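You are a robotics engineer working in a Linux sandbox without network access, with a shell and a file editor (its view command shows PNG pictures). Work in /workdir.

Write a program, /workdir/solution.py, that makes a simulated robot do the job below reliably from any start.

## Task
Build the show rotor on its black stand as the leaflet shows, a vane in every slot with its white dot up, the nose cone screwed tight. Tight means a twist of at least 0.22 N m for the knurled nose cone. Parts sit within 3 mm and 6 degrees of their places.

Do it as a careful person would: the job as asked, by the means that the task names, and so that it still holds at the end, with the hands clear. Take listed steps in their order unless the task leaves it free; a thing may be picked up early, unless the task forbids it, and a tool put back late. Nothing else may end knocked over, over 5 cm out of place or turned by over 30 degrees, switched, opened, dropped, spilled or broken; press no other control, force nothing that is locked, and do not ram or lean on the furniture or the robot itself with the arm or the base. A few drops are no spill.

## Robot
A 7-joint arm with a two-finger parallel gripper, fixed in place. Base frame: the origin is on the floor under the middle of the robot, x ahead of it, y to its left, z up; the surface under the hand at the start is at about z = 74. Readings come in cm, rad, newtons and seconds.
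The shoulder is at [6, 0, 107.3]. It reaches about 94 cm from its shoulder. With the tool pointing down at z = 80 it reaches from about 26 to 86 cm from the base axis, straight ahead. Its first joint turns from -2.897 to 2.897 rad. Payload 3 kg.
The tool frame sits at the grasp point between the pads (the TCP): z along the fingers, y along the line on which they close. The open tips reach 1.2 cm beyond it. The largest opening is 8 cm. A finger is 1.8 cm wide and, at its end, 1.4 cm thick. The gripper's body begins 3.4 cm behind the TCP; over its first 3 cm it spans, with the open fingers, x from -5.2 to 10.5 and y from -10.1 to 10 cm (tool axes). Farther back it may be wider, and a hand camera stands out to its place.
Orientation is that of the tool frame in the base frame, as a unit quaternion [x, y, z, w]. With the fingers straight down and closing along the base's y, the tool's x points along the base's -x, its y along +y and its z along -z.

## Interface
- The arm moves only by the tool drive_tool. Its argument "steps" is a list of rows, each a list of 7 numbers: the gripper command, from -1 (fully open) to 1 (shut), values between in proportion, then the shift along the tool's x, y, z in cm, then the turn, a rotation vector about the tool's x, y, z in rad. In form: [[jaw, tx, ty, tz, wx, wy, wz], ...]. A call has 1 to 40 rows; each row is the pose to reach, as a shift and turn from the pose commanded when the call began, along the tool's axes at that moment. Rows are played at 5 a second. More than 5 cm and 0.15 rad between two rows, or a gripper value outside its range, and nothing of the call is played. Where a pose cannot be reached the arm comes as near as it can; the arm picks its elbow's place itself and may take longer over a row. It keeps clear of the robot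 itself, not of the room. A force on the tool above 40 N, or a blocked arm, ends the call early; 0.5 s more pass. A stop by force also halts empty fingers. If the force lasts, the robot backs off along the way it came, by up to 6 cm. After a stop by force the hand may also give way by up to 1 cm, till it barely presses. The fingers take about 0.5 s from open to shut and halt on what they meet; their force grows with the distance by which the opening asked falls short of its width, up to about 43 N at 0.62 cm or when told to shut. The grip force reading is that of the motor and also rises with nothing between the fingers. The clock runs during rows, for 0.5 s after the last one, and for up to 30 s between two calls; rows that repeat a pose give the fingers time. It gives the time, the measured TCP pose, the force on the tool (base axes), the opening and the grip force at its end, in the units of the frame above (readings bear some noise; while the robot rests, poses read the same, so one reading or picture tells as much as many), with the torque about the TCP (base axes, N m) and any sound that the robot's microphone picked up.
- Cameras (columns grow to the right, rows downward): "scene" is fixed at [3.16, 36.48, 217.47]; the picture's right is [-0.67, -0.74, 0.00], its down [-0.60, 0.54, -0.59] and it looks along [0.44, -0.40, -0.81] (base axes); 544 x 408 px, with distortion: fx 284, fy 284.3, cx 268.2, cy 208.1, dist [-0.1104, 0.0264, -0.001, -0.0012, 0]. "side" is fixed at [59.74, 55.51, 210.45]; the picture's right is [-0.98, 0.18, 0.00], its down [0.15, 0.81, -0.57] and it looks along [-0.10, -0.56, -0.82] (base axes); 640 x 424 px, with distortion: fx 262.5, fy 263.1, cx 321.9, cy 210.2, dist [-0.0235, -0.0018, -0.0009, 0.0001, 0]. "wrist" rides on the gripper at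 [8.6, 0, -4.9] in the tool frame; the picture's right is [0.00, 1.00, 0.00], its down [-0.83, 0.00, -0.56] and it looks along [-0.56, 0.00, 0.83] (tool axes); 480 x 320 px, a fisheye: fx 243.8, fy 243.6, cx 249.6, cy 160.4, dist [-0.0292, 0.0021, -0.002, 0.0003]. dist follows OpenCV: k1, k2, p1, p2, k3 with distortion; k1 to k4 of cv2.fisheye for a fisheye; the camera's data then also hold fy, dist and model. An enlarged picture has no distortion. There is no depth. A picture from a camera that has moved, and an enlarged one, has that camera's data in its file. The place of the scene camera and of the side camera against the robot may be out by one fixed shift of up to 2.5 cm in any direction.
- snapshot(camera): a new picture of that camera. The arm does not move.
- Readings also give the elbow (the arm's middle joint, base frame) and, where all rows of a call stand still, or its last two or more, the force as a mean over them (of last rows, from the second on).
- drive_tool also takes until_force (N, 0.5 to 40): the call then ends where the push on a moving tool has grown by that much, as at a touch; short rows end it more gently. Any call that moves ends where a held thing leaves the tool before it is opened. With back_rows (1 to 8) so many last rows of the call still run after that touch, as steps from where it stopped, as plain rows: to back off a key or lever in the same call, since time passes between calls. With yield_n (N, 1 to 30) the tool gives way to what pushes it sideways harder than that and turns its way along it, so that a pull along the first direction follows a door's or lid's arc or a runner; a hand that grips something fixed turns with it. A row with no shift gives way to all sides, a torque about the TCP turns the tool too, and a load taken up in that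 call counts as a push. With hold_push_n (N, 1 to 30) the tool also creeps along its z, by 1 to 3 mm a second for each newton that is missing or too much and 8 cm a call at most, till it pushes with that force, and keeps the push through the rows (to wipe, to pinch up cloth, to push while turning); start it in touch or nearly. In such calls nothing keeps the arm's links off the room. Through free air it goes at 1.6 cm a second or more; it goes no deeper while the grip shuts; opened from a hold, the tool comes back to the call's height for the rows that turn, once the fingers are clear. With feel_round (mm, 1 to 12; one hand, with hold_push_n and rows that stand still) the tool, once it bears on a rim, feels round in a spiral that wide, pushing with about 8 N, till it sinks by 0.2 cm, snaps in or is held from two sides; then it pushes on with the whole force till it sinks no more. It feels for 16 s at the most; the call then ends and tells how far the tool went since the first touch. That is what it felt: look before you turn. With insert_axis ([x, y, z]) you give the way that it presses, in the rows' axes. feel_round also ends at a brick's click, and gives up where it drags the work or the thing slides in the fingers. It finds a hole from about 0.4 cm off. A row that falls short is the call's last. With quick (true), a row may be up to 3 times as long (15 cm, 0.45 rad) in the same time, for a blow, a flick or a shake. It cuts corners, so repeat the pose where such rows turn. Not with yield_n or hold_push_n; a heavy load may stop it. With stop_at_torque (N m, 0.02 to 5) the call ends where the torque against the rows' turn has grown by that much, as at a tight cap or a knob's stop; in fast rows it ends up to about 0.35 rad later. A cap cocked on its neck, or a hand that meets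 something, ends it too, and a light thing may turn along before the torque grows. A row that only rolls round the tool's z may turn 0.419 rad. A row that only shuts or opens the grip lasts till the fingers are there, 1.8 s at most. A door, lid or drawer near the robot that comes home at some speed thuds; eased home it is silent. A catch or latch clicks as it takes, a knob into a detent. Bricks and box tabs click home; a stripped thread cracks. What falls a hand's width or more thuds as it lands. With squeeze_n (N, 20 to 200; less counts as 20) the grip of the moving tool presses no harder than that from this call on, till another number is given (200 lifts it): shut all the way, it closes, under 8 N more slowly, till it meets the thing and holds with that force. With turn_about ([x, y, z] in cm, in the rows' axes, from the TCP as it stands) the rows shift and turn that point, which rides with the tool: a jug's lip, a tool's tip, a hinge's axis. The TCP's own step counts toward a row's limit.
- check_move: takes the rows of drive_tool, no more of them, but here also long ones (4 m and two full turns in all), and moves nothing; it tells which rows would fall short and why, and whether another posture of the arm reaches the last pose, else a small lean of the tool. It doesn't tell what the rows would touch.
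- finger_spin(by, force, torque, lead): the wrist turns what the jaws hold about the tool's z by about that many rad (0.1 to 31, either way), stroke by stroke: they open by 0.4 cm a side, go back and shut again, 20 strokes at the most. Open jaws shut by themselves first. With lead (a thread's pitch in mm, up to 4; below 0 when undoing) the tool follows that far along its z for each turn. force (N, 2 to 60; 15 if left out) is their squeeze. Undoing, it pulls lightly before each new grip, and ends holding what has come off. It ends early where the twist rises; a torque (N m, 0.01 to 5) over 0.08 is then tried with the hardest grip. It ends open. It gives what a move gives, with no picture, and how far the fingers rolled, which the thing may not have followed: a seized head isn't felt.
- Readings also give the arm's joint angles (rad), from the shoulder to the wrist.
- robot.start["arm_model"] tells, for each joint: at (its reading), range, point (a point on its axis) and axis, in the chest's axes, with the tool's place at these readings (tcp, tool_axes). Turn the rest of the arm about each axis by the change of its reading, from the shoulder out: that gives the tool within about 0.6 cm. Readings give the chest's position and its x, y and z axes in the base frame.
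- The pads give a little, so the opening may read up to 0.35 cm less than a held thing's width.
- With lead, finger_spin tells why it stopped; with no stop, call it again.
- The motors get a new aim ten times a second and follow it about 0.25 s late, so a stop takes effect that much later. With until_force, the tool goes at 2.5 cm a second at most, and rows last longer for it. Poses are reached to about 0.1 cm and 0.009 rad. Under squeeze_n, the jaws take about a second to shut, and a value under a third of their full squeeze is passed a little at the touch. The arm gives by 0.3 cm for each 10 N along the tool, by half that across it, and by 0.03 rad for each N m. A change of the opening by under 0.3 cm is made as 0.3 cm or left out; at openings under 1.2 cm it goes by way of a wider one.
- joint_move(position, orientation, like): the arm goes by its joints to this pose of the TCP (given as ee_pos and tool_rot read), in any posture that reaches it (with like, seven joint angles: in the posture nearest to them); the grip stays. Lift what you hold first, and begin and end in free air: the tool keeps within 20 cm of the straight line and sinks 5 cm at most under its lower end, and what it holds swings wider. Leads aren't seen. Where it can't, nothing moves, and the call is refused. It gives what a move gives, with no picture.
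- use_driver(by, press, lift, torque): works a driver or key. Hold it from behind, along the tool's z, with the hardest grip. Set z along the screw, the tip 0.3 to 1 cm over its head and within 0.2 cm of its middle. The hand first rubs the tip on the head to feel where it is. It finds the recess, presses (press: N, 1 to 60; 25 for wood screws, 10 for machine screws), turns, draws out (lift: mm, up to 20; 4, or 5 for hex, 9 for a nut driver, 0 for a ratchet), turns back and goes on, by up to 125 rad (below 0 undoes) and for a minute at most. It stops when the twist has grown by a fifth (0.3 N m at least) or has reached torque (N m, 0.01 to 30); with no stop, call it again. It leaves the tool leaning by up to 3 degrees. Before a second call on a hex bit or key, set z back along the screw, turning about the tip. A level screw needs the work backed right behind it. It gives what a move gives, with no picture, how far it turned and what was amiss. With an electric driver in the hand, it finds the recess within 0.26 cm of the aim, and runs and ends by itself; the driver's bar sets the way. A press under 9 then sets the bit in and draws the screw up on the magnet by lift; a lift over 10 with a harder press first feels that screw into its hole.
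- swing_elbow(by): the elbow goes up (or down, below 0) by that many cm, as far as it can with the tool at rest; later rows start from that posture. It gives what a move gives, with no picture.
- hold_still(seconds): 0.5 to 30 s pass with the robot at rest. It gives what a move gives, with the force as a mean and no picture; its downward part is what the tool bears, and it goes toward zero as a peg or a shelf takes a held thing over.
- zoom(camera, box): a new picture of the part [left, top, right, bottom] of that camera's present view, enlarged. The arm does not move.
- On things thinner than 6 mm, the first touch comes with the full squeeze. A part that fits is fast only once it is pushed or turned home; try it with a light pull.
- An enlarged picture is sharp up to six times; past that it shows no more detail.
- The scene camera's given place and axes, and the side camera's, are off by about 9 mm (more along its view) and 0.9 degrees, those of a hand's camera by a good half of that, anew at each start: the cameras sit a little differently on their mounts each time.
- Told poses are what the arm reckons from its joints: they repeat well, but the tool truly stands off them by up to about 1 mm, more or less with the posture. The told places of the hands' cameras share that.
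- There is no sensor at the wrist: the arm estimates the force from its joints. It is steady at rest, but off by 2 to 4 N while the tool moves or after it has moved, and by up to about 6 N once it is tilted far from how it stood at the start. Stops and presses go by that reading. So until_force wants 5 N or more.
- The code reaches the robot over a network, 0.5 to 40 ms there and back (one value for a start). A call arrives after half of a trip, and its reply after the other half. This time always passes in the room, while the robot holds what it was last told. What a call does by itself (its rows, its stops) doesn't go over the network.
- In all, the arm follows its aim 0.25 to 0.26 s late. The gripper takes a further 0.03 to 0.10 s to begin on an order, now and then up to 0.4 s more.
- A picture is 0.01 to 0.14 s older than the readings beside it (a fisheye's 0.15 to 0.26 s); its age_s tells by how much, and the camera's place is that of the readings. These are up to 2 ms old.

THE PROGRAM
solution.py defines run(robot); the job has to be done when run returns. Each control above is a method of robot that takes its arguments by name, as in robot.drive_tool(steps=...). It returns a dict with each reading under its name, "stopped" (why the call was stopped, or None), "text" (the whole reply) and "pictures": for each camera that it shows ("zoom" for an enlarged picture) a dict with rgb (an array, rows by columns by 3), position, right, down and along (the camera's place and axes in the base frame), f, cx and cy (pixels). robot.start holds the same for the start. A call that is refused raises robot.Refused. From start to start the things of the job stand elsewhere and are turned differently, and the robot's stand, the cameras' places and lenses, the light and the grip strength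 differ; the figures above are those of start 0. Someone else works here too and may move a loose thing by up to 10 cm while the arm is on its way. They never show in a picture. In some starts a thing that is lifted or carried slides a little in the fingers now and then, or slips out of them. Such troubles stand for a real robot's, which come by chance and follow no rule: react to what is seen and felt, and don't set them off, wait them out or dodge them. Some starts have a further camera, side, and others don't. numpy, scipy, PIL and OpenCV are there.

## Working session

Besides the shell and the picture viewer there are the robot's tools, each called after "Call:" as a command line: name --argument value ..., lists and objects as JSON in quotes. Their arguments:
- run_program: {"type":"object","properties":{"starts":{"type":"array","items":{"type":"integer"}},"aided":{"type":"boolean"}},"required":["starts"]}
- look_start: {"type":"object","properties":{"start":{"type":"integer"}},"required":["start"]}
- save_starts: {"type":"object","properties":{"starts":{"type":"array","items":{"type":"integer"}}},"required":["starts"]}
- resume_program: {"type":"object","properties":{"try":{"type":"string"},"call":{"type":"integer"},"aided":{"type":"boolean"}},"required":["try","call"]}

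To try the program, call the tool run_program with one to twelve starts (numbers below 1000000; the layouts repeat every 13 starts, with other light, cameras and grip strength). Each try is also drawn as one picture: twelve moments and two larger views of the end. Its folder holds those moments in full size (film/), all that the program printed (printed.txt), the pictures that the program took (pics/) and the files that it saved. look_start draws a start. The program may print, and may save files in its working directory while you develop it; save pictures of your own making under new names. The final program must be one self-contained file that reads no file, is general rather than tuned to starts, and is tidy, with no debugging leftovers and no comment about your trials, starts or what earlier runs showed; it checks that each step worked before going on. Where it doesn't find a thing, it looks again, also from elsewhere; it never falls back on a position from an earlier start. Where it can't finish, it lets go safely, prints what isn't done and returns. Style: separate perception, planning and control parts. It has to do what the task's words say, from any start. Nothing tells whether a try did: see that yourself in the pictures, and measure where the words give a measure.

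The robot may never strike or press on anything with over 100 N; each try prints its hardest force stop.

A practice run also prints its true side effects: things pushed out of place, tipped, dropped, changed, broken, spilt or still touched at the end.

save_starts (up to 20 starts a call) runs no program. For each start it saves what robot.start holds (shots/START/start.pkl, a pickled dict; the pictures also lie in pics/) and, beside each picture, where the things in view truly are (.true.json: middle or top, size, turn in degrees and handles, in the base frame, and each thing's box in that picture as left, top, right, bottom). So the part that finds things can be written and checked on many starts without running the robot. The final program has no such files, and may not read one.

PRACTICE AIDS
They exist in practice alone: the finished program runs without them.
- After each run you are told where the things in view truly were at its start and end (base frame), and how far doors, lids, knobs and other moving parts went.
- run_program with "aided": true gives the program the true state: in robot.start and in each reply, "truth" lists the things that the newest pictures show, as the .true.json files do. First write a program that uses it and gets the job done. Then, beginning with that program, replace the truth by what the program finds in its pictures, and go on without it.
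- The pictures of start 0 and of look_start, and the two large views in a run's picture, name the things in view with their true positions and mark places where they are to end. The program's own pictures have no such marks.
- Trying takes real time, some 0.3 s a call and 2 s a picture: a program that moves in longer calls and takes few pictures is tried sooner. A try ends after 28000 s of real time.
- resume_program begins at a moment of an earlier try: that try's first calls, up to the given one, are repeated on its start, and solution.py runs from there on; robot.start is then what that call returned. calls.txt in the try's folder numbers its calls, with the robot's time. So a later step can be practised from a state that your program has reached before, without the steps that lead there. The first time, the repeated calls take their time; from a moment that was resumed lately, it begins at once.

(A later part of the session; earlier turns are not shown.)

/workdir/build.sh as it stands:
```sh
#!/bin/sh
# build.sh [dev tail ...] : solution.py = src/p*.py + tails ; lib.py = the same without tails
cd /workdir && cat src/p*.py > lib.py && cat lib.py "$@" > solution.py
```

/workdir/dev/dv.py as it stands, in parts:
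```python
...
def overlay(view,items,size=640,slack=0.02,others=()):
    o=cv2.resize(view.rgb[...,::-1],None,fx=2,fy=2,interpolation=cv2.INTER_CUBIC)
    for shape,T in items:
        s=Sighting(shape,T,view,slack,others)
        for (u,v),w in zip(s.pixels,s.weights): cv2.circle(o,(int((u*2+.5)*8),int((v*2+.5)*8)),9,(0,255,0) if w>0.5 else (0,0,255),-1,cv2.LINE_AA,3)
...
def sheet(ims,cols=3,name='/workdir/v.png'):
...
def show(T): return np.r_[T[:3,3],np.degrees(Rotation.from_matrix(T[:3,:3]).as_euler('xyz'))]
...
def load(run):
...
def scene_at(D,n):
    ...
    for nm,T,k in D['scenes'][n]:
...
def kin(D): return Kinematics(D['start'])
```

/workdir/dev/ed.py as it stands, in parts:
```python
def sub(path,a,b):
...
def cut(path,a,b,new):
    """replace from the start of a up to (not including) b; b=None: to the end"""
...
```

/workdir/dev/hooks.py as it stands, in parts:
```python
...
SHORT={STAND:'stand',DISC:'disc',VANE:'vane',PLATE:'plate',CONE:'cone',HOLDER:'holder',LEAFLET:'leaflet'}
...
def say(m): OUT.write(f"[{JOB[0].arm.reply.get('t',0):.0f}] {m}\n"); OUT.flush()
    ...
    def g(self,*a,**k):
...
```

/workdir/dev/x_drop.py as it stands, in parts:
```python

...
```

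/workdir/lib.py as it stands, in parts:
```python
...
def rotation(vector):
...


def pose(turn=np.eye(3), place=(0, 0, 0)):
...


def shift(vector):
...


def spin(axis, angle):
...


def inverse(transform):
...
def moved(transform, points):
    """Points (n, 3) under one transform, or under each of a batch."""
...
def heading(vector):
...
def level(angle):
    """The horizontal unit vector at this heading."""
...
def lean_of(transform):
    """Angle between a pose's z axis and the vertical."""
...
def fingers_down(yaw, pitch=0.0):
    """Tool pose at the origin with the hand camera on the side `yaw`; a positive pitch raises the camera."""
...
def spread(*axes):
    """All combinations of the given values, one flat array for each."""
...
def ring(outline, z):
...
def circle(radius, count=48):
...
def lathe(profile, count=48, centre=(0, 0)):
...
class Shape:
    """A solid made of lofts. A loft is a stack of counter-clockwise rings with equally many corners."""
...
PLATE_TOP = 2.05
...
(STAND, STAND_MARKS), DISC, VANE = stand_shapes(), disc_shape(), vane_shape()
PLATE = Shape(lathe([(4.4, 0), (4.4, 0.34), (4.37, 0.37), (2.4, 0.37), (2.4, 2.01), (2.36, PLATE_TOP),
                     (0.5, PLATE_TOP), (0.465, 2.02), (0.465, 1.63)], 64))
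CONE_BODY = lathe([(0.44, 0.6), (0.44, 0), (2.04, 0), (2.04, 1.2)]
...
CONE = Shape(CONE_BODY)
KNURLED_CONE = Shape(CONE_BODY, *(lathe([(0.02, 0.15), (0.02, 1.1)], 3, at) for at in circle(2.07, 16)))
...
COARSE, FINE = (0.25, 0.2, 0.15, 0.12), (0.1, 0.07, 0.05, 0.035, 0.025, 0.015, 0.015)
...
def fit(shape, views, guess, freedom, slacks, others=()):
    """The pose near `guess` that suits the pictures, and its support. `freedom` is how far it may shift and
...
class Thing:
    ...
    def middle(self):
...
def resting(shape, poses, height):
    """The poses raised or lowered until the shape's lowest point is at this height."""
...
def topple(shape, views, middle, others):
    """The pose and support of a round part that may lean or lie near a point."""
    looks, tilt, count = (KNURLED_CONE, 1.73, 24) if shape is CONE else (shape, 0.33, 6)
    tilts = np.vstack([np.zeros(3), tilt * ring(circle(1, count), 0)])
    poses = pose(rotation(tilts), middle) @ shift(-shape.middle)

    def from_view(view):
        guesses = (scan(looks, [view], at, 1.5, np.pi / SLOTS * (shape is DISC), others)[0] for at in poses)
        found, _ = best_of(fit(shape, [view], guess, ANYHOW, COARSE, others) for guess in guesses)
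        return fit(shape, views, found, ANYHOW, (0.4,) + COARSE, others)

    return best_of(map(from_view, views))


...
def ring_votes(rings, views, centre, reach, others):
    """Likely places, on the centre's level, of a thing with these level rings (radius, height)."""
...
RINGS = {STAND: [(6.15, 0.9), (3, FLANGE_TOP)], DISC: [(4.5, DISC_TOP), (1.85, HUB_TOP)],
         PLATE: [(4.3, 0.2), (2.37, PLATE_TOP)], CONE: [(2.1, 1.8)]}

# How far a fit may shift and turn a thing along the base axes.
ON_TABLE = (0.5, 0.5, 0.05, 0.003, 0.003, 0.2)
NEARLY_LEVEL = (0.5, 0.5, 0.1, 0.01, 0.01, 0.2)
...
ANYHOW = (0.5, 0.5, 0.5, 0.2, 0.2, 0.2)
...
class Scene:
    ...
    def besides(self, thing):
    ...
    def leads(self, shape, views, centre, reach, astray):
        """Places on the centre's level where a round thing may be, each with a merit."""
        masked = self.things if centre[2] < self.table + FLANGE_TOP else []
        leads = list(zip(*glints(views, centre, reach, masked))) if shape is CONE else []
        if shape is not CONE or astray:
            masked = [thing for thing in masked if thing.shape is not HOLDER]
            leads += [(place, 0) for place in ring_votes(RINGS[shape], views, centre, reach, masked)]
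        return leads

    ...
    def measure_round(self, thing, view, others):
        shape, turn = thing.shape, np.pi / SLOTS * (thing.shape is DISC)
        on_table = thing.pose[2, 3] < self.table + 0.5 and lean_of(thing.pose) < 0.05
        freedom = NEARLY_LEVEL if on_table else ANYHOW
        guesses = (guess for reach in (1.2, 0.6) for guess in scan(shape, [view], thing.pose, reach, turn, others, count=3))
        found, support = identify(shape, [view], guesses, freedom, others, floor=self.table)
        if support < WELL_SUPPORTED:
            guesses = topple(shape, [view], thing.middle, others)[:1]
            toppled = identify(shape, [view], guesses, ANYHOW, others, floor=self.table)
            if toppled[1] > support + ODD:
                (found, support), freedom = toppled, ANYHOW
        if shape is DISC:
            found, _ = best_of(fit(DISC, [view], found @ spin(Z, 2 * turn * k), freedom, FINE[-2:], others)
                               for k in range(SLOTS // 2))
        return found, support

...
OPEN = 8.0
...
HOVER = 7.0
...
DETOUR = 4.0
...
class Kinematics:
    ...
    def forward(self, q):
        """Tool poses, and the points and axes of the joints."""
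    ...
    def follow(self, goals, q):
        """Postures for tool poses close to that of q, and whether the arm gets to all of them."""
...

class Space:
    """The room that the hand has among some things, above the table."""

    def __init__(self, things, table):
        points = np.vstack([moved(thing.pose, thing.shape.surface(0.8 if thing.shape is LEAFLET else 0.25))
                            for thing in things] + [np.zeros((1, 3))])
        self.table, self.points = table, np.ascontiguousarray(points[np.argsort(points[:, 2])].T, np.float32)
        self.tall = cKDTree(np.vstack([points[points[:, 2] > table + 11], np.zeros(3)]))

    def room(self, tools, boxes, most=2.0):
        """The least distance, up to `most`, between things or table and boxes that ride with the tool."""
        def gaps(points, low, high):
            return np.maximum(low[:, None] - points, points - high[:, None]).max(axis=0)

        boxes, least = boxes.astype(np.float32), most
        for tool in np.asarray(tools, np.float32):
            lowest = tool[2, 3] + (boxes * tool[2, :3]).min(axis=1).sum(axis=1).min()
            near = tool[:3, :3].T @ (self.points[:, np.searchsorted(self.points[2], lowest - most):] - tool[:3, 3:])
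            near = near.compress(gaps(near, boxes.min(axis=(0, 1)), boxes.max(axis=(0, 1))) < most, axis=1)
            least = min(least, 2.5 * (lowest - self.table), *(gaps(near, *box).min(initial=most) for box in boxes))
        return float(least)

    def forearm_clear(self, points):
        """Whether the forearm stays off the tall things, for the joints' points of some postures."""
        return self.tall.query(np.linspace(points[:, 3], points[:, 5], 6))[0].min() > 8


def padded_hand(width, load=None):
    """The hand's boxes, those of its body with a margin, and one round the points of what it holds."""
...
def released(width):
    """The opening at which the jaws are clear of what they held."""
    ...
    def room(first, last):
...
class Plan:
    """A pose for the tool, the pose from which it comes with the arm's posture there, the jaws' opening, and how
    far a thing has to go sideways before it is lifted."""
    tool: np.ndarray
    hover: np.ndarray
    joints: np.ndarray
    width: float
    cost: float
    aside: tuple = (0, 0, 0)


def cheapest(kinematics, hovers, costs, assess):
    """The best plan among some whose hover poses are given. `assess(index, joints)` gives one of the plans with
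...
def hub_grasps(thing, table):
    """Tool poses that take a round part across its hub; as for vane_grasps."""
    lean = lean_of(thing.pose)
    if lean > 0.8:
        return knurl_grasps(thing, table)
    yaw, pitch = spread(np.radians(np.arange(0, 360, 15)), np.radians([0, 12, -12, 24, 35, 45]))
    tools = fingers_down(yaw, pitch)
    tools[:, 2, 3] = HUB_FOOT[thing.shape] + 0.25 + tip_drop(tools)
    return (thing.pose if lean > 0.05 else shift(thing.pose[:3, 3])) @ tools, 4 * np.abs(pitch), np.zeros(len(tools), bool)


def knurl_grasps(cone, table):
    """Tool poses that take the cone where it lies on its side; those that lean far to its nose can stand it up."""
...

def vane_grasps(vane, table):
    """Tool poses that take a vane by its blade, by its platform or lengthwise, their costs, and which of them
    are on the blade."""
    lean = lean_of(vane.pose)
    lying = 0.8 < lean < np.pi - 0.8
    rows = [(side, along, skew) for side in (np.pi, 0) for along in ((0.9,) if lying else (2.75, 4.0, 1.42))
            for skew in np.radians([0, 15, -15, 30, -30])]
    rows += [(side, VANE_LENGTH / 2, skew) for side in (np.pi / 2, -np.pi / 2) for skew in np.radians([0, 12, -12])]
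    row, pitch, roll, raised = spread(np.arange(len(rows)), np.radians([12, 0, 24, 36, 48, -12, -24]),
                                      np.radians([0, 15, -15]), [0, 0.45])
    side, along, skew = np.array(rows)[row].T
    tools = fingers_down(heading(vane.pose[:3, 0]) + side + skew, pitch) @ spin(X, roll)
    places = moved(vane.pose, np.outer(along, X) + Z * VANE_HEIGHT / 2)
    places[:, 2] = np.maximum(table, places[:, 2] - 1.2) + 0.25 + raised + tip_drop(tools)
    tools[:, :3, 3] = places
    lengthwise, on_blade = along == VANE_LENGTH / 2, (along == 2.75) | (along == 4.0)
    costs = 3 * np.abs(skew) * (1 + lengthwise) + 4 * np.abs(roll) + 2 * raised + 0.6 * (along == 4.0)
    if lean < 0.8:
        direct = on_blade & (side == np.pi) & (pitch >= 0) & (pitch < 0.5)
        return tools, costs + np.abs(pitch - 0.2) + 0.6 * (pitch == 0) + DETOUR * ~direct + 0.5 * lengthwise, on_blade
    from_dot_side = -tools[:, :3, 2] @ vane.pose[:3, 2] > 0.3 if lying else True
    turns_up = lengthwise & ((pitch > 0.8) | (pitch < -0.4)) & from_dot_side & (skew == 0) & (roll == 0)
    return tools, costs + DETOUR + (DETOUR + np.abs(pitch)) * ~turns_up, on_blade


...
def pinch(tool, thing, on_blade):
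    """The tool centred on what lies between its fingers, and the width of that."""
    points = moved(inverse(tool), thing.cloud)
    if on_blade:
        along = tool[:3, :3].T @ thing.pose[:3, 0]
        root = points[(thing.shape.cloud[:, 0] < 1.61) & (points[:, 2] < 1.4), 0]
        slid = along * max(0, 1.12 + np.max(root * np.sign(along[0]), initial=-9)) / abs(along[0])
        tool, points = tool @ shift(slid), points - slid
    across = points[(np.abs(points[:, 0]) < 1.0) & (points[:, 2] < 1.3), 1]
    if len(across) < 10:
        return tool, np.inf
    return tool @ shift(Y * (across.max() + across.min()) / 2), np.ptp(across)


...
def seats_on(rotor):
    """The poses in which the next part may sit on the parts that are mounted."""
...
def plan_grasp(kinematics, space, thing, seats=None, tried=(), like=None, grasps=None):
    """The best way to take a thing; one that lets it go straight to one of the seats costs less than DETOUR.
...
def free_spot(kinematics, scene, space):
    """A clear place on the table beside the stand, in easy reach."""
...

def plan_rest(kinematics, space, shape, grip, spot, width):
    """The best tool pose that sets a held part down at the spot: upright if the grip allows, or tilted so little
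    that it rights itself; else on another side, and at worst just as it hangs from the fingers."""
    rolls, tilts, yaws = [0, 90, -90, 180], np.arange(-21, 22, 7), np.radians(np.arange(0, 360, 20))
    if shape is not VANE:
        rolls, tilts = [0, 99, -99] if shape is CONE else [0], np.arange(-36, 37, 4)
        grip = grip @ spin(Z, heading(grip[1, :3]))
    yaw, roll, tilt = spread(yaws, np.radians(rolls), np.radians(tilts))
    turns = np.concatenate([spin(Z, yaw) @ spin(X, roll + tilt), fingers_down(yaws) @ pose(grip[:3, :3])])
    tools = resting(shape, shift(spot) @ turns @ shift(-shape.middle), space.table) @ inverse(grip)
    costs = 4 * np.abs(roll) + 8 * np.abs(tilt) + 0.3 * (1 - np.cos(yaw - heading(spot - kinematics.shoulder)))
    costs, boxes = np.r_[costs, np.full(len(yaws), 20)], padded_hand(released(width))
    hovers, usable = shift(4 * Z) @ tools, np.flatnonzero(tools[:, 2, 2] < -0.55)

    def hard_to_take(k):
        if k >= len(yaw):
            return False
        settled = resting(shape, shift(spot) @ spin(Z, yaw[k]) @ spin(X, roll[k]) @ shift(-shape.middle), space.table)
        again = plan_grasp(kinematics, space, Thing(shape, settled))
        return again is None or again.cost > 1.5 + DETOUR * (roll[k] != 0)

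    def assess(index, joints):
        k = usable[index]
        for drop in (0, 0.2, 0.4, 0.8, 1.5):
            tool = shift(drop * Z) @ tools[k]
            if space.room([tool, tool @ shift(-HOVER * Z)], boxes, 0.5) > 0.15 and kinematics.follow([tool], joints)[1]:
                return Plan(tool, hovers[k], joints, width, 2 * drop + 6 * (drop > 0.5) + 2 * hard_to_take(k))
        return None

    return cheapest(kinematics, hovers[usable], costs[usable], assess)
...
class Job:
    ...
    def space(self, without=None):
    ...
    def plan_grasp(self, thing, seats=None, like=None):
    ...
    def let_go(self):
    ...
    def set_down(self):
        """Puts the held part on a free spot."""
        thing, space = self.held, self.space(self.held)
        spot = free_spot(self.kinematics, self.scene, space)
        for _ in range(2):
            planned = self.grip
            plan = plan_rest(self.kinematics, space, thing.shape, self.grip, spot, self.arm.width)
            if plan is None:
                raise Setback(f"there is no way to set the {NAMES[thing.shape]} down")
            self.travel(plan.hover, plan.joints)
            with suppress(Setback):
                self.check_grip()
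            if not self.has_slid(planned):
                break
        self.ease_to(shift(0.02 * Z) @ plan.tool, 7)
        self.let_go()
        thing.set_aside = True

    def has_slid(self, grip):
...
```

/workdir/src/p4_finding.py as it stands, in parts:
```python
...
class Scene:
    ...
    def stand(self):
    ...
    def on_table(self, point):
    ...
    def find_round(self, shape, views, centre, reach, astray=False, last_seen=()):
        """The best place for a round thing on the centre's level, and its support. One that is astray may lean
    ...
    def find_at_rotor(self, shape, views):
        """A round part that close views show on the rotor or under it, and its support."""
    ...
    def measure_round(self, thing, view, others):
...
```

View /workdir/v.png

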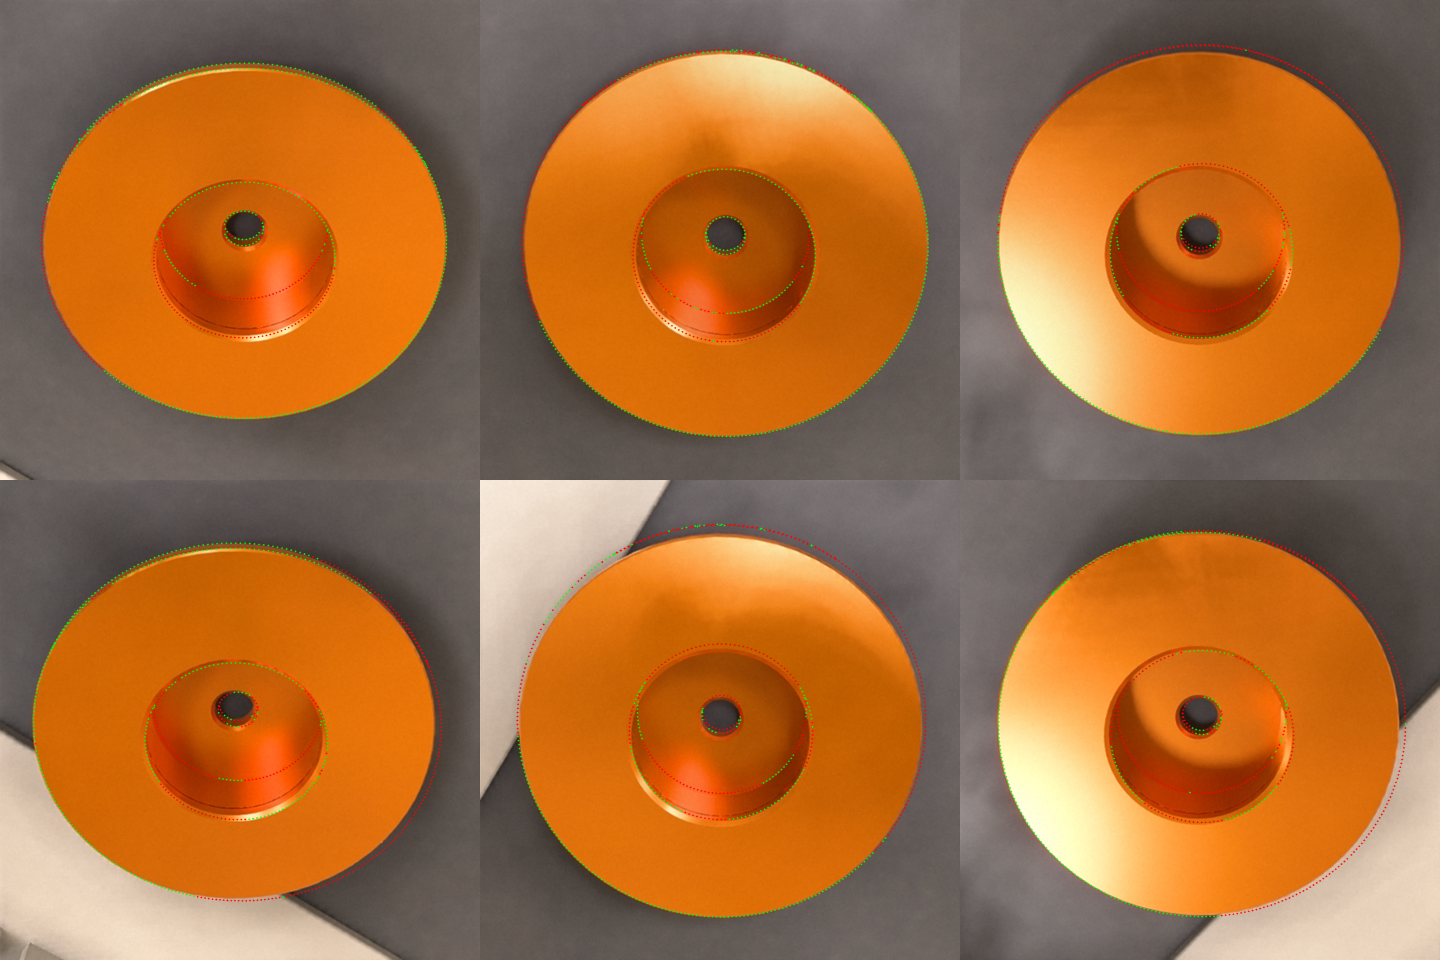

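```bash
cd /workdir && cat > dev/t48.py <<'EOF'
from dv import *
def plate(ri,ch,depth,rc): return Shape(lathe([(0.465,depth+.3),(0.465,depth),(ri,depth),(ri,ch),(ri+ch,0),(4.4-rc,0),(4.4,rc),(4.4,0.34),(4.37,0.37),(2.4,0.37),(2.4,2.01),(2.36,PLATE_TOP),(0.5,PLATE_TOP),(0.465,2.02),(0.465,depth+.35)],64))
VV=[]
for run in ('026_start30','027_start30'):
    D,L=load(run); t,n0,n1,n2,n3=D['truth'][-1]; g=shift(np.array(t['centre']))@spin(X,np.pi)@shift(-PLATE.middle)
    VV+=[(L[k],g) for k in range(n2,n3)]
def score(p):
    S=plate(*p); return np.mean([fit(S,[v],g,ANYHOW,COARSE+FINE)[1] for v,g in VV])
p=np.array([1.95,.1,1.63,.03]); best=score(p)
for step in (.06,.03,.015):
    for i in range(4):
        for sg in (1,-1):
            while True:
                q=p.copy(); q[i]+=sg*step
                if q[i]<=0.001: break
                s=score(q)
                if s>best: best,p=s,q
                else: break
    print(p,best)
S=plate(*p); R=[fit(S,[v],g,ANYHOW,COARSE+FINE) for v,g in VV]
for T,s in R: print(show(T),s)
sheet([overlay(v,[(S,r[0])],size=400) for (v,g),r in zip(VV,R)],3)
EOF
python3 dev/t48.py
```

```text
[1.95 0.1  1.57 0.03] 0.815601528096933
[1.95 0.1  1.57 0.03] 0.815601528096933
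[1.95  0.1   1.585 0.015] 0.8312457711460266
[ 51.768  39.662  75.943 179.77    0.102  -0.544] 0.8289724945890572
[ 51.717  39.643  75.938 179.289  -0.141  -0.313] 0.8312833114293476
[  51.812   39.505   75.876 -179.933   -0.098   -0.692] 0.84295309519945
[ 58.446  38.328  75.899 179.846  -0.07    0.614] 0.820840632190378
[ 58.26   38.509  75.923 179.206  -0.113   1.078] 0.8294485661209545
[ 58.311  38.245  75.872 179.89    0.048   0.712] 0.8339765273469719
```

View /workdir/v.png

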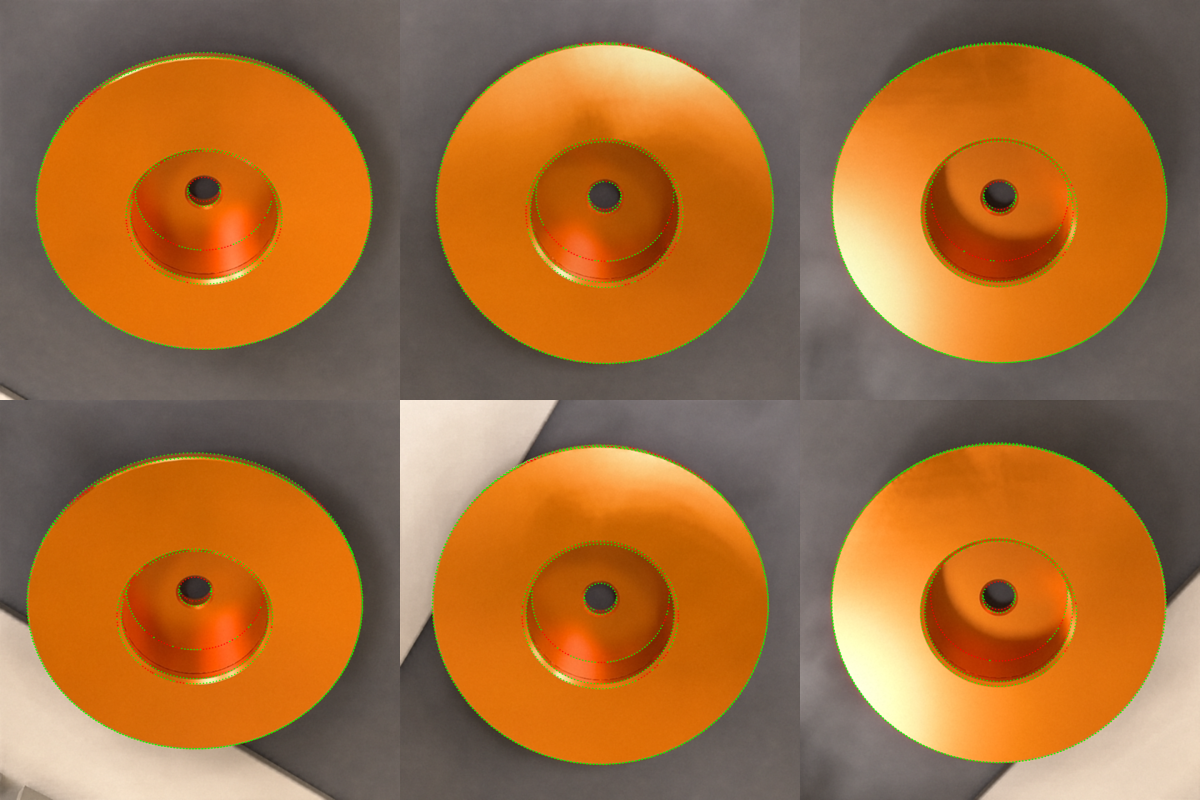

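```bash
cd /workdir && PYTHONPATH=dev:$PYTHONPATH python3 - <<'EOF'
from ed import *
sub('p2','''PLATE = Shape(lathe([(4.4, 0), (4.4, 0.34), (4.37, 0.37), (2.4, 0.37), (2.4, 2.01), (2.36, PLATE_TOP),
                     (0.5, PLATE_TOP), (0.465, 2.02), (0.465, 1.63)], 64))''',
'''PLATE = Shape(lathe([(0.465, 1.9), (0.465, 1.6), (1.95, 1.6), (1.95, 0.1), (2.05, 0), (4.4, 0), (4.4, 0.34), (4.37, 0.37),
                     (2.4, 0.37), (2.4, 2.01), (2.36, PLATE_TOP), (0.5, PLATE_TOP), (0.465, 2.02), (0.465, 1.63)], 64))''')
sub('p4','''    """The pose and support of a round part that may lean or lie near a point."""
    looks, tilt, count = (KNURLED_CONE, 1.73, 24) if shape is CONE else (shape, 0.33, 6)
    tilts = np.vstack([np.zeros(3), tilt * ring(circle(1, count), 0)])
    poses = pose(rotation(tilts), middle) @ shift(-shape.middle)
''','''    """The pose and support of a round part that may lean, lie or be upside down near a point."""
    looks, tilt, count = (KNURLED_CONE, 1.73, 24) if shape is CONE else (shape, 0.33, 6)
    turns = pose(rotation(np.vstack([np.zeros(3), tilt * ring(circle(1, count), 0)])), middle)
    poses = (np.concatenate([turns, turns @ spin(X, np.pi)]) if shape is PLATE else turns) @ shift(-shape.middle)
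''')
sub('p4','''         PLATE: [(4.3, 0.2), (2.37, PLATE_TOP)], CONE: [(2.1, 1.8)]}
''','''         PLATE: [(4.3, 0.2), (2.37, PLATE_TOP)], CONE: [(2.1, 1.8)]}
UPTURNED_PLATE_RINGS = [(4.4, PLATE_TOP), (2.0, PLATE_TOP)]
''')
sub('p4','''            leads += [(place, 0) for place in ring_votes(RINGS[shape], views, centre, reach, masked)]
''','''            for rings in [RINGS[shape]] + [UPTURNED_PLATE_RINGS] * (astray and shape is PLATE):
                leads += [(place, 0) for place in ring_votes(rings, views, centre, reach, masked)
                          if all(np.linalg.norm(place - other) > 1 for other, _ in leads)]
''')
sub('p4','''        on_table = thing.pose[2, 3] < self.table + 0.5 and lean_of(thing.pose) < 0.05
        freedom = NEARLY_LEVEL if on_table else ANYHOW''','''        on_table = thing.middle[2] < self.table + shape.middle[2] + 0.5 and np.sin(lean_of(thing.pose)) < 0.05
        freedom = NEARLY_LEVEL if on_table else ANYHOW''')
# planning
sub('p5','''        """Whether the forearm stays off the tall things, for the joints' points of some postures."""
        return self.tall.query(np.linspace(points[:, 3], points[:, 5], 6))[0].min() > 8
''','''        """Whether the forearm stays off the table and the tall things, for the joints' points of some postures."""
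        forearm = np.linspace(points[:, 3], points[:, 5], 6)
        return min(self.tall.query(forearm)[0].min(), forearm[..., 2].min() - self.table) > 8
''')
sub('p5','''    """A pose for the tool, the pose from which it comes with the arm's posture there, the jaws' opening, and how
    far a thing has to go sideways before it is lifted."""''','''    """A pose for the tool, the pose from which it comes with the arm's posture there, and the jaws' opening; for
    a grasp also how far the thing has to go sideways before it is lifted, for a release how it will come to rest."""''')
sub('p5','''    aside: tuple = (0, 0, 0)
''','''    aside: tuple = (0, 0, 0)
    outcome: np.ndarray = None
''')
sub('p5','''    lean = lean_of(thing.pose)
    if lean > 0.8:
        return knurl_grasps(thing, table)
    yaw, pitch''','''    lean = lean_of(thing.pose)
    if thing.shape is CONE and lean > 0.8:
        return knurl_grasps(thing, table)
    if thing.shape is PLATE and lean > np.pi / 2:
        return cup_grasps(thing)
    yaw, pitch''')
sub('p5','''def vane_grasps(vane, table):''','''def cup_grasps(plate):
    """Tool poses that take an upturned plate, with one fingertip in its hollow and one at its rim; those that lean
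    far can turn it back."""
    yaw, side, pitch = spread(np.radians(np.arange(0, 360, 12)), [1, -1], np.radians([-34, -30, 57, 52, 40, 0]))
    tips = np.column_stack([-0.45 * np.sign(pitch), 3.1 * side, np.full(len(yaw), 0.75)])
    tools = plate.pose @ spin(X, np.pi) @ shift(-0.15 * Z) @ fingers_down(yaw, pitch) @ shift(-tips)
    short = np.where(pitch < 0, pitch + 0.6, 1.1 - pitch)
    return tools, DETOUR * (2 - (short < 0.2)) + 4 * short, np.zeros(len(tools), bool)


def vane_grasps(vane, table):''')
sub('p5','''    across = points[(np.abs(points[:, 0]) < 1.0) & (points[:, 2] < 1.3), 1]
''','''    across = points[np.all(np.abs(points[:, :2]) < (1.0, OPEN / 2), axis=1) & (points[:, 2] < 1.3), 1]
''')
cut('p5','def plan_rest(',None,'''# For each part: the rolls (in degrees) at which it stays, and the tilts from which it falls back to them.
RESTS = {VANE: ([0, 90, -90, 180], np.arange(-21, 22, 7)), DISC: ([0], np.arange(-36, 37, 4)),
         CONE: ([0, 99, -99], np.arange(-36, 37, 4)), PLATE: ([0, 180], np.arange(-75, 76, 3))}


def plan_rest(kinematics, space, shape, grip, spot, width):
    """The best tool pose that sets a held part down at the spot: upright if the grip allows, or tilted so little
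    that it rights itself; else on another side, and at worst just as it hangs from the fingers."""
    yaws, boxes = np.radians(np.arange(0, 360, 20)), padded_hand(released(width))
    grip = grip if shape is VANE else grip @ spin(Z, heading(grip[1, :3]))
    yaw, roll, tilt, twist = spread(yaws, *map(np.radians, RESTS[shape]), [0, 0.3, -0.3] if shape is PLATE else [0])
    turns = np.concatenate([spin(Z, yaw) @ spin(X, roll + tilt) @ spin(Z, twist), fingers_down(yaws) @ pose(grip[:3, :3])])
    costs = 4 * np.abs(roll) * (1 + (shape is PLATE)) + 8 * np.abs(tilt) + np.abs(twist)
    costs = np.r_[costs + 0.3 * (1 - np.cos(yaw - heading(spot - kinematics.shoulder))), np.full(len(yaws), 40)]
    yaw, tilt = np.r_[yaw, yaws], np.r_[tilt, 0 * yaws]
    poses = resting(shape, shift(spot) @ turns @ shift(-shape.middle), space.table)
    tools = poses @ inverse(grip)
    usable = np.flatnonzero((tools[:, 2, 2] < (-0.15 if shape is PLATE else -0.55)) & (lowest(tools, boxes) > space.table - 1.5))

    def outcome(k):
        foot = shift(min(moved(poses[k], shape.cloud), key=lambda point: point[2]))
        return resting(shape, foot @ spin(level(yaw[k]), -tilt[k]) @ inverse(foot) @ poses[k], space.table)

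    def assess(index, joints):
        k = usable[index]
        for drop in (0, 0.2, 0.4, 0.8, 1.5):
            tool = shift(drop * Z) @ tools[k]
            way = np.array([tool, tool @ shift(-HOVER * Z)])
            if space.room(way, boxes, 0.5) > 0.15:
                postures, reached = kinematics.follow(way[:1], joints)
                if not reached or not space.forearm_clear(kinematics.forward(postures)[1]):
                    break
                rested = Thing(shape, outcome(k))
                again = plan_grasp(kinematics, space, rested)
                hard = again is None or again.cost > 1.5 + DETOUR * (lean_of(rested.pose) > 0.8)
                return Plan(tool, shift(4 * Z) @ tools[k], joints, width, 2 * drop + 6 * (drop > 0.5) + 2 * hard,
                            outcome=rested.pose)
        return None

    return cheapest(kinematics, shift(4 * Z) @ tools[usable], costs[usable], assess)


''')
sub('p5','''        for tool in np.asarray(tools, np.float32):
            lowest = tool[2, 3] + (boxes * tool[2, :3]).min(axis=1).sum(axis=1).min()
            near = tool[:3, :3].T @ (self.points[:, np.searchsorted(self.points[2], lowest - most):] - tool[:3, 3:])
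            near = near.compress(gaps(near, boxes.min(axis=(0, 1)), boxes.max(axis=(0, 1))) < most, axis=1)
            least = min(least, 2.5 * (lowest - self.table), *(gaps(near, *box).min(initial=most) for box in boxes))
''','''        tools = np.asarray(tools, np.float32)
        for tool, low in zip(tools, lowest(tools, boxes)):
            near = tool[:3, :3].T @ (self.points[:, np.searchsorted(self.points[2], low - most):] - tool[:3, 3:])
            near = near.compress(gaps(near, boxes.min(axis=(0, 1)), boxes.max(axis=(0, 1))) < most, axis=1)
            least = min(least, 2.5 * (low - self.table), *(gaps(near, *box).min(initial=most) for box in boxes))
''')
sub('p5','''class Space:''','''def lowest(tools, boxes):
    """For each tool pose, the height of the lowest corner of some boxes that ride with the tool."""
    return tools[:, 2, 3] + (boxes * tools[:, None, None, 2, :3]).min(axis=2).sum(axis=2).min(axis=1)


class Space:''')
sub('p7','''        self.let_go()
        thing.set_aside = True
''','''        self.let_go()
        thing.pose, thing.set_aside = plan.outcome, True
''')
EOF
./build.sh; grep -n "lowest" src/p4*.py; tail -c 300 src/p5*.py; cat > dev/t49.py <<'EOF'
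"""planning for flipped plates"""
from dv import *
for run in ('026_start30','027_start30','028_start30'):
    D,L=load(run); K=kin(D); t,n0,n1,n2,n3=D['truth'][-1]; sc=scene_at(D,n0); p=[x for x in sc.loose if x.shape is PLATE][0]
    p.pose=resting(PLATE,shift(np.array(t['centre']))@spin(X,np.pi),sc.table)
    for _ in range(3):
        sp=Space(sc.besides(p),sc.table); t0=time.time(); g=plan_grasp(K,sp,p,seats_on(sc.rotor))
        print(run,show(p.pose),'\n  grasp',g and (show(g.tool),round(g.cost,2),round(g.width,2),g.aside,g.joints.round(2)),'%.0fs'%(time.time()-t0))
        if not g or lean_of(p.pose)<1: break
        t0=time.time(); grip=inverse(g.tool)@p.pose; r=plan_rest(K,sp,PLATE,grip,free_spot(K,sc,sp),g.width-1.3)
        print('  rest',r and (show(r.tool),round(r.cost,2),np.degrees(lean_of(r.tool@grip)).round(),r.joints.round(2),K.forward(r.joints[None])[1][0,5]),'%.0fs'%(time.time()-t0)); p.pose=r.outcome
EOF
python3 dev/t49.py
```

```text
23:    """The poses raised or lowered until the shape's lowest point is at this height."""
24:    lowest = moved(poses, shape.edges[:, 0])[..., 2].min(axis=-1)
25:    return shift(np.multiply.outer(height - lowest, Z)) @ poses
(lean_of(rested.pose) > 0.8)
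                return Plan(tool, shift(4 * Z) @ tools[k], joints, width, 2 * drop + 6 * (drop > 0.5) + 2 * hard,
                            outcome=rested.pose)
        return None

    return cheapest(kinematics, shift(4 * Z) @ tools[usable], costs[usable], assess)


026_start30 [ 51.8    39.6    75.877 180.      0.      0.   ] 
  grasp (array([  48.947,   40.542,   76.602,  180.   ,   30.   , -108.   ]), np.float64(4.38), np.float64(4.09), (np.float64(0.0), np.float64(0.0), np.float64(0.0)), array([ 0.8 ,  0.43,  0.  ,  2.23,  1.57,  0.22, -1.97])) 0s
  rest (array([  42.72 ,   39.478,   78.734,  129.731,  -68.212, -106.408]), np.float64(11.12), np.float64(75.0), array([0.67, 1.28, 0.  , 0.84, 0.39, 2.31, 0.05]), array([60.715, 43.273, 95.686])) 5s
026_start30 [ 46.18   38.156  73.827   0.      0.    102.811] 
  grasp (array([  46.18 ,   38.156,   75.647,  180.   ,    0.   , -120.   ]), np.float64(0.0), np.float64(6.1), (np.float64(0.0), np.float64(0.0), np.float64(0.0)), array([ 0.76,  0.42,  0.  ,  2.2 , -0.  ,  0.51, -0.29])) 0s
027_start30 [ 58.3    38.4    75.877 180.      0.      0.   ] 
  grasp (array([ 60.901,  39.919,  76.602, 180.   ,  30.   , -60.   ]), np.float64(4.39), np.float64(4.07), (np.float64(0.0), np.float64(0.0), np.float64(0.0)), array([ 0.47,  0.75,  0.  ,  1.64,  0.68,  0.91, -2.09])) 0s
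  rest (array([  45.868,   36.863,   78.821, -123.591,  -70.281, -159.335]), np.float64(11.18), np.float64(72.0), array([ 0.95,  1.25,  0.  ,  0.93, -0.54,  2.25, -0.15]), array([45.868, 56.094, 94.289])) 1s
027_start30 [ 43.872  39.803  73.827  -0.      0.    177.189] 
  grasp (array([  43.872,   39.803,   75.647, -180.   ,    0.   , -135.   ]), np.float64(0.0), np.float64(6.09), (np.float64(0.0), np.float64(0.0), np.float64(0.0)), array([ 0.81,  0.41,  0.  ,  2.22, -0.  ,  0.51,  0.02])) 0s
028_start30 [ 62.9    29.2    75.877 180.      0.      0.   ] 
  grasp (array([  60.001,   30.286,   76.591, -180.   ,  -40.   , -108.   ]), np.float64(14.02), np.float64(3.91), (np.float64(6.0), np.float64(0.0), np.float64(0.0)), array([ 0.67,  1.06,  0.  ,  1.06, -0.36,  1.63, -0.49])) 1s
  rest (array([ 44.956,  37.913,  76.591, 180.   , -40.   , 130.   ]), np.float64(25.13), np.float64(180.0), array([0.61, 0.53, 0.  , 2.11, 0.99, 0.87, 0.68]), array([ 45.897,  28.163, 100.84 ])) 4s
028_start30 [ 42.498  36.03   75.877 180.      0.     40.   ] 
  grasp (array([  45.48 ,   35.941,   76.602, -180.   ,   30.   ,  -92.   ]), np.float64(4.33), np.float64(4.13), (np.float64(0.0), np.float64(0.0), np.float64(0.0)), array([ 0.7 ,  0.33,  0.  ,  2.38,  1.42,  0.39, -2.17])) 0s
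  rest (array([  45.841,   36.87 ,   78.813, -123.591,  -70.281, -159.335]), np.float64(11.18), np.float64(72.0), array([ 0.95,  1.25,  0.  ,  0.93, -0.54,  2.25, -0.15]), array([45.846, 56.099, 94.283])) 1s
028_start30 [ 43.872  39.803  73.827  -0.      0.    177.189] 
  grasp (array([  43.872,   39.803,   75.647, -180.   ,    0.   , -135.   ]), np.float64(0.0), np.float64(6.09), (np.float64(0.0), np.float64(0.0), np.float64(0.0)), array([ 0.81,  0.41,  0.  ,  2.22, -0.  ,  0.51,  0.02])) 0s
```

```bash
cd /workdir && sed -i 's/    lowest = moved(poses, shape.edges\[:, 0\])\[..., 2\].min(axis=-1)/    bottom = moved(poses, shape.edges[:, 0])[..., 2].min(axis=-1)/; s/np.multiply.outer(height - lowest, Z)/np.multiply.outer(height - bottom, Z)/' src/p4_finding.py && ./build.sh && cat > dev/t50.py <<'EOF'
"""finding flipped plates"""
from dv import *
for run in sys.argv[1:]:
    D,L=load(run)
    cases=D['truth'] if 'truth' in D else [(dict(centre=[63.6,27,75],tilt=180),3,9,13,13)]
    for t,n0,n1,n2,n3 in cases:
        sc=scene_at(D,n0); close=[L[k] for k in range(n0,n1)]; wide=[L[k] for k in range(n1,n2)]; c=np.array(t['centre']); sc.loose=[]; ctr=sc.on_table(sc.stand.middle)
        def rep(nm,f):
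            t0=time.time(); th,s=f(); print('  ',nm,'%.2f'%s,th and 'err %.1f lean %.0f'%(np.linalg.norm(th.middle-c),np.degrees(lean_of(th.pose))),'%.0fs'%(time.time()-t0),flush=True); return th
        print(run,c,t['tilt'],len(close),len(wide))
        up=rep('plain',lambda:sc.find_round(PLATE,wide,ctr,55)); rep('rotor',lambda:sc.find_at_rotor(PLATE,close)); th=rep('astray',lambda:sc.find_round(PLATE,wide,ctr,55,True))
        for k in range(n2,n3):
            for g in (up,th):
                x=Thing(PLATE,g.pose); rep('inspect',lambda:(lambda r:(Thing(PLATE,r[0]),r[1]))(sc.measure_round(x,L[k],sc.near(x,8))))
EOF
python3 dev/t50.py 024_start30 026_start30 > /tmp/a.txt & python3 dev/t50.py 027_start30 028_start30 > /tmp/b.txt; wait; cat /tmp/a.txt /tmp/b.txt
```

```text
024_start30 [63.6 27.  75. ] 180 6 4
   plain 0.39 err 2.0 lean 0 2s
   rotor 0.78 err 0.3 lean 179 48s
   astray 0.61 err 0.3 lean 179 28s
026_start30 [51.8 39.6 75. ] 180 5 4
   plain 0.34 err 0.4 lean 0 1s
   rotor 0.35 err 21.6 lean 157 51s
   astray 0.76 err 0.2 lean 179 19s
   inspect 0.81 err 0.1 lean 180 3s
   inspect 0.81 err 0.1 lean 180 0s
   inspect 0.79 err 0.1 lean 179 3s
   inspect 0.80 err 0.2 lean 179 0s
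   inspect 0.81 err 0.2 lean 180 3s
   inspect 0.81 err 0.2 lean 180 0s
027_start30 [60.7 48.  75.3] 4 5 4
   plain 0.76 err 0.5 lean 0 1s
   rotor 0.35 err 40.8 lean 21 49s
   astray 0.75 err 0.6 lean 4 25s
   inspect 0.77 err 0.1 lean 4 0s
   inspect 0.77 err 0.1 lean 4 0s
   inspect 0.78 err 0.2 lean 4 0s
   inspect 0.80 err 0.1 lean 4 0s
   inspect 0.77 err 0.1 lean 3 0s
   inspect 0.80 err 0.1 lean 4 0s
027_start30 [58.3 38.4 75. ] 180 5 4
   plain 0.39 err 11.1 lean 0 2s
   rotor 0.33 err 19.8 lean 161 43s
   astray 0.75 err 0.3 lean 179 20s
   inspect 0.35 err 11.4 lean 0 3s
   inspect 0.79 err 0.2 lean 180 0s
   inspect 0.16 err 10.2 lean 1 3s
   inspect 0.79 err 0.2 lean 179 0s
   inspect 0.00 err 11.1 lean 0 3s
   inspect 0.80 err 0.2 lean 180 0s
028_start30 [62.9 29.2 75. ] 180 5 4
   plain 0.39 err 0.8 lean 0 1s
   rotor 0.80 err 0.3 lean 179 42s
   astray 0.66 err 0.3 lean 178 22s
   inspect 0.77 err 0.1 lean 179 6s
   inspect 0.76 err 0.1 lean 179 0s
   inspect 0.86 err 0.1 lean 179 5s
   inspect 0.86 err 0.1 lean 179 0s
   inspect 0.82 err 0.3 lean 180 5s
   inspect 0.82 err 0.3 lean 179 0s
```

```bash
cd /workdir && cat >> dev/x_stress2.py <<'EOF'
class Enough(Exception): pass
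BAD=[0]; _ts=Job.take_stock
def take_stock(self,attempt):
    BAD[0]+=1
    if BAD[0]>4: raise Enough
    _ts(self,min(attempt,BAD[0]))
Job.take_stock=take_stock
_c2=Job.carry
def carry2(self,seats): BAD[0]=0; return _c2(self,seats)
Job.carry=carry2
_lg=Job.let_go
def let_go(self):
    t=self.held; _lg(self)
    if t.shape is not VANE: say('  after let go '+str([(x['centre'],x['tilt']) for x in self.arm.reply.get('truth',[]) if SHORT[t.shape] in x['name']])+str(self.arm.reply.get('sound','')))
Job.let_go=let_go
_run2=run
def run(robot):
    try: _run2(robot)
    except Enough: print('ENOUGH')
EOF
python3 dev/mkres.py 021_start30 12 "{PLATE:[('f',8.9,13.6,0),('f',6.6,13.6,0),('f',4.8,13.6,0),('f',7.5,14,0),('f',9,14,0),('f',5.5,14,0)]}" 5
```

```text
resume 021_start30 call 322
```

Call:
resume_program --try "021_start30" --call 322 --aided true

```text
start 30: the program crashed; ended at 1183 s after 339 calls; force stops 0; side effects: none; picture: runs/029_start30/film.png
truly, at the start (base frame, cm): slotted rotor disc middle [49.8, 55.3, 76.1], turned 172.0 degrees; locking plate middle [55.8, 35.1, 75.0], turned -88.0 degrees; rotor vane middle [74.4, 39.2, 75.2], turned 80.0 degrees; rotor vane middle [74.7, 25.6, 75.2], turned -112.0 degrees; rotor vane middle [75.5, 55.9, 75.2], turned 66.0 degrees; rotor vane middle [65.2, 36.8, 75.6], turned -52.0 degrees; rotor vane middle [63.4, 24.6, 75.2], turned 129.0 degrees; rotor vane middle [73.6, 1.4, 75.2], turned -137.0 degrees; rotor vane middle [66.5, -15.4, 75.2], turned -101.0 degrees; rotor vane middle [55.2, 0.7, 75.2], turned -57.0 degrees; rotor vane middle [60.9, -4.9, 75.4], turned 100.0 degrees; rotor vane middle [75.1, 10.9, 75.2], turned -87.0 degrees; knurled nose cone middle [47.5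, 22.1, 76.1], turned -129.0 degrees
truly, at the end (base frame, cm): slotted rotor disc middle [57.5, 21.0, 81.1], turned 86.0 degrees; locking plate middle [42.1, 34.7, 75.0], turned 152.0 degrees; rotor vane middle [58.0, 27.6, 80.3], turned 86.0 degrees; rotor vane middle [61.0, 15.4, 80.3], turned -58.0 degrees; rotor vane middle [53.3, 15.9, 80.3], turned -130.0 degrees; rotor vane middle [57.0, 14.4, 80.3], turned -94.0 degrees; rotor vane middle [63.9, 22.6, 80.3], turned 14.0 degrees; rotor vane middle [54.0, 26.6, 80.3], turned 122.0 degrees; rotor vane middle [51.1, 19.4, 80.3], turned -166.0 degrees; rotor vane middle [61.7, 26.1, 80.3], turned 50.0 degrees; rotor vane middle [51.4, 23.5, 80.3], turned 158.0 degrees; rotor vane middle [63.6, 18.5, 80.3], turned -22.0 degrees; knurled nose cone middle [36.5, 24.2, 76.1], turned 150.0 degrees; vane holder middle [66.5, 41.9, 74.7], turned -87.0 degrees; vane holder middle [65.9, 2.4, 74.7], turned -92.0 degrees; show rotor leaflet middle [88.5, 22.3, 87.3], turned -91.0 degrees

  File "<frozen runpy>", line 88, in _run_code
  File "solution.py", line 2279, in run
    try: _run2(robot)
         ~~~~~^^^^^^^
  File "solution.py", line 2211, in run
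    try: _run(robot)
         ~~~~^^^^^^^
  File "solution.py", line 2142, in run
    job.build()
    ~~~~~~~~~^^
  File "solution.py", line 2136, in build
    self.persist(self.advance, 14)
    ~~~~~~~~~~~~^^^^^^^^^^^^^^^^^^
  File "solution.py", line 2128, in persist
    return step()
  File "solution.py", line 2081, in advance
    self.mount()
    ~~~~~~~~~~^^
  File "solution.py", line 2053, in mount
    self.fetch(shape, seats)
    ~~~~~~~~~~^^^^^^^^^^^^^^
  File "solution.py", line 1952, in fetch
    self.pick(thing, seats if thing.shape is shape else None)
    ~~~~~~~~~^^^^^^^^^^^^^^^^^^^^^^^^^^^^^^^^^^^^^^^^^^^^^^^^
  File "solution.py", line 2174, in g
    r=f(self,*a,**k); m=fmt and fmt(self,r,a,k)
  File "solution.py", line 1860, in pick
    arm, plan = self.arm, self.approach(thing, seats)
                          ~~~~~~~~~~~~~^^^^^^^^^^^^^^
  File "solution.py", line 1828, in approach
    self.inspect(thing)
    ~~~~~~~~~~~~^^^^^^^
  File "solution.py", line 1809, in inspect
    if not self.scene.inspect(thing, self.look(thing.middle, thing.shape.radius + 0.8)):
           ~~~~~~~~~~~~~~~~~~^^^^^^^^^^^^^^^^^^^^^^^^^^^^^^^^^^^^^^^^^^^^^^^^^^^^^^^^^^
  File "solution.py", line 2174, in g
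    r=f(self,*a,**k); m=fmt and fmt(self,r,a,k)
  File "solution.py", line 1044, in inspect
    found, support = (self.measure_vane if thing.shape is VANE else self.measure_round)(thing, view, self.near(thing, 8))
                     ~~~~~~~~~~~~~~~~~~~~~~~~~~~~~~~~~~~~~~~~~~~~~~~~~~~~~~~~~~~~~~~~~~^^^^^^^^^^^^^^^^^^^^^^^^^^^^^^^^^^
  File "solution.py", line 1034, in measure_round
    toppled = identify(shape, [view], guesses, ANYHOW, others, floor=self.table)
  File "solution.py", line 1078, in identify
    found, support = best_of([best, weighed(*refit(shape, views, *best, freedom, others))])
                                             ~~~~~^^^^^^^^^^^^^^^^^^^^^^^^^^^^^^^^^^^^^^
  File "solution.py", line 522, in refit
    guess = nudged(found @ shift(shape.middle), shake) @ shift(-shape.middle)
                   ~~~~~~^~~~~~~~~~~~~~~~~~~~~
ValueError: matmul: Input operand 0 does not have enough dimensions (has 0, gufunc core with signature (n?,k),(k,m?)->(n?,m?) requires 1)
```

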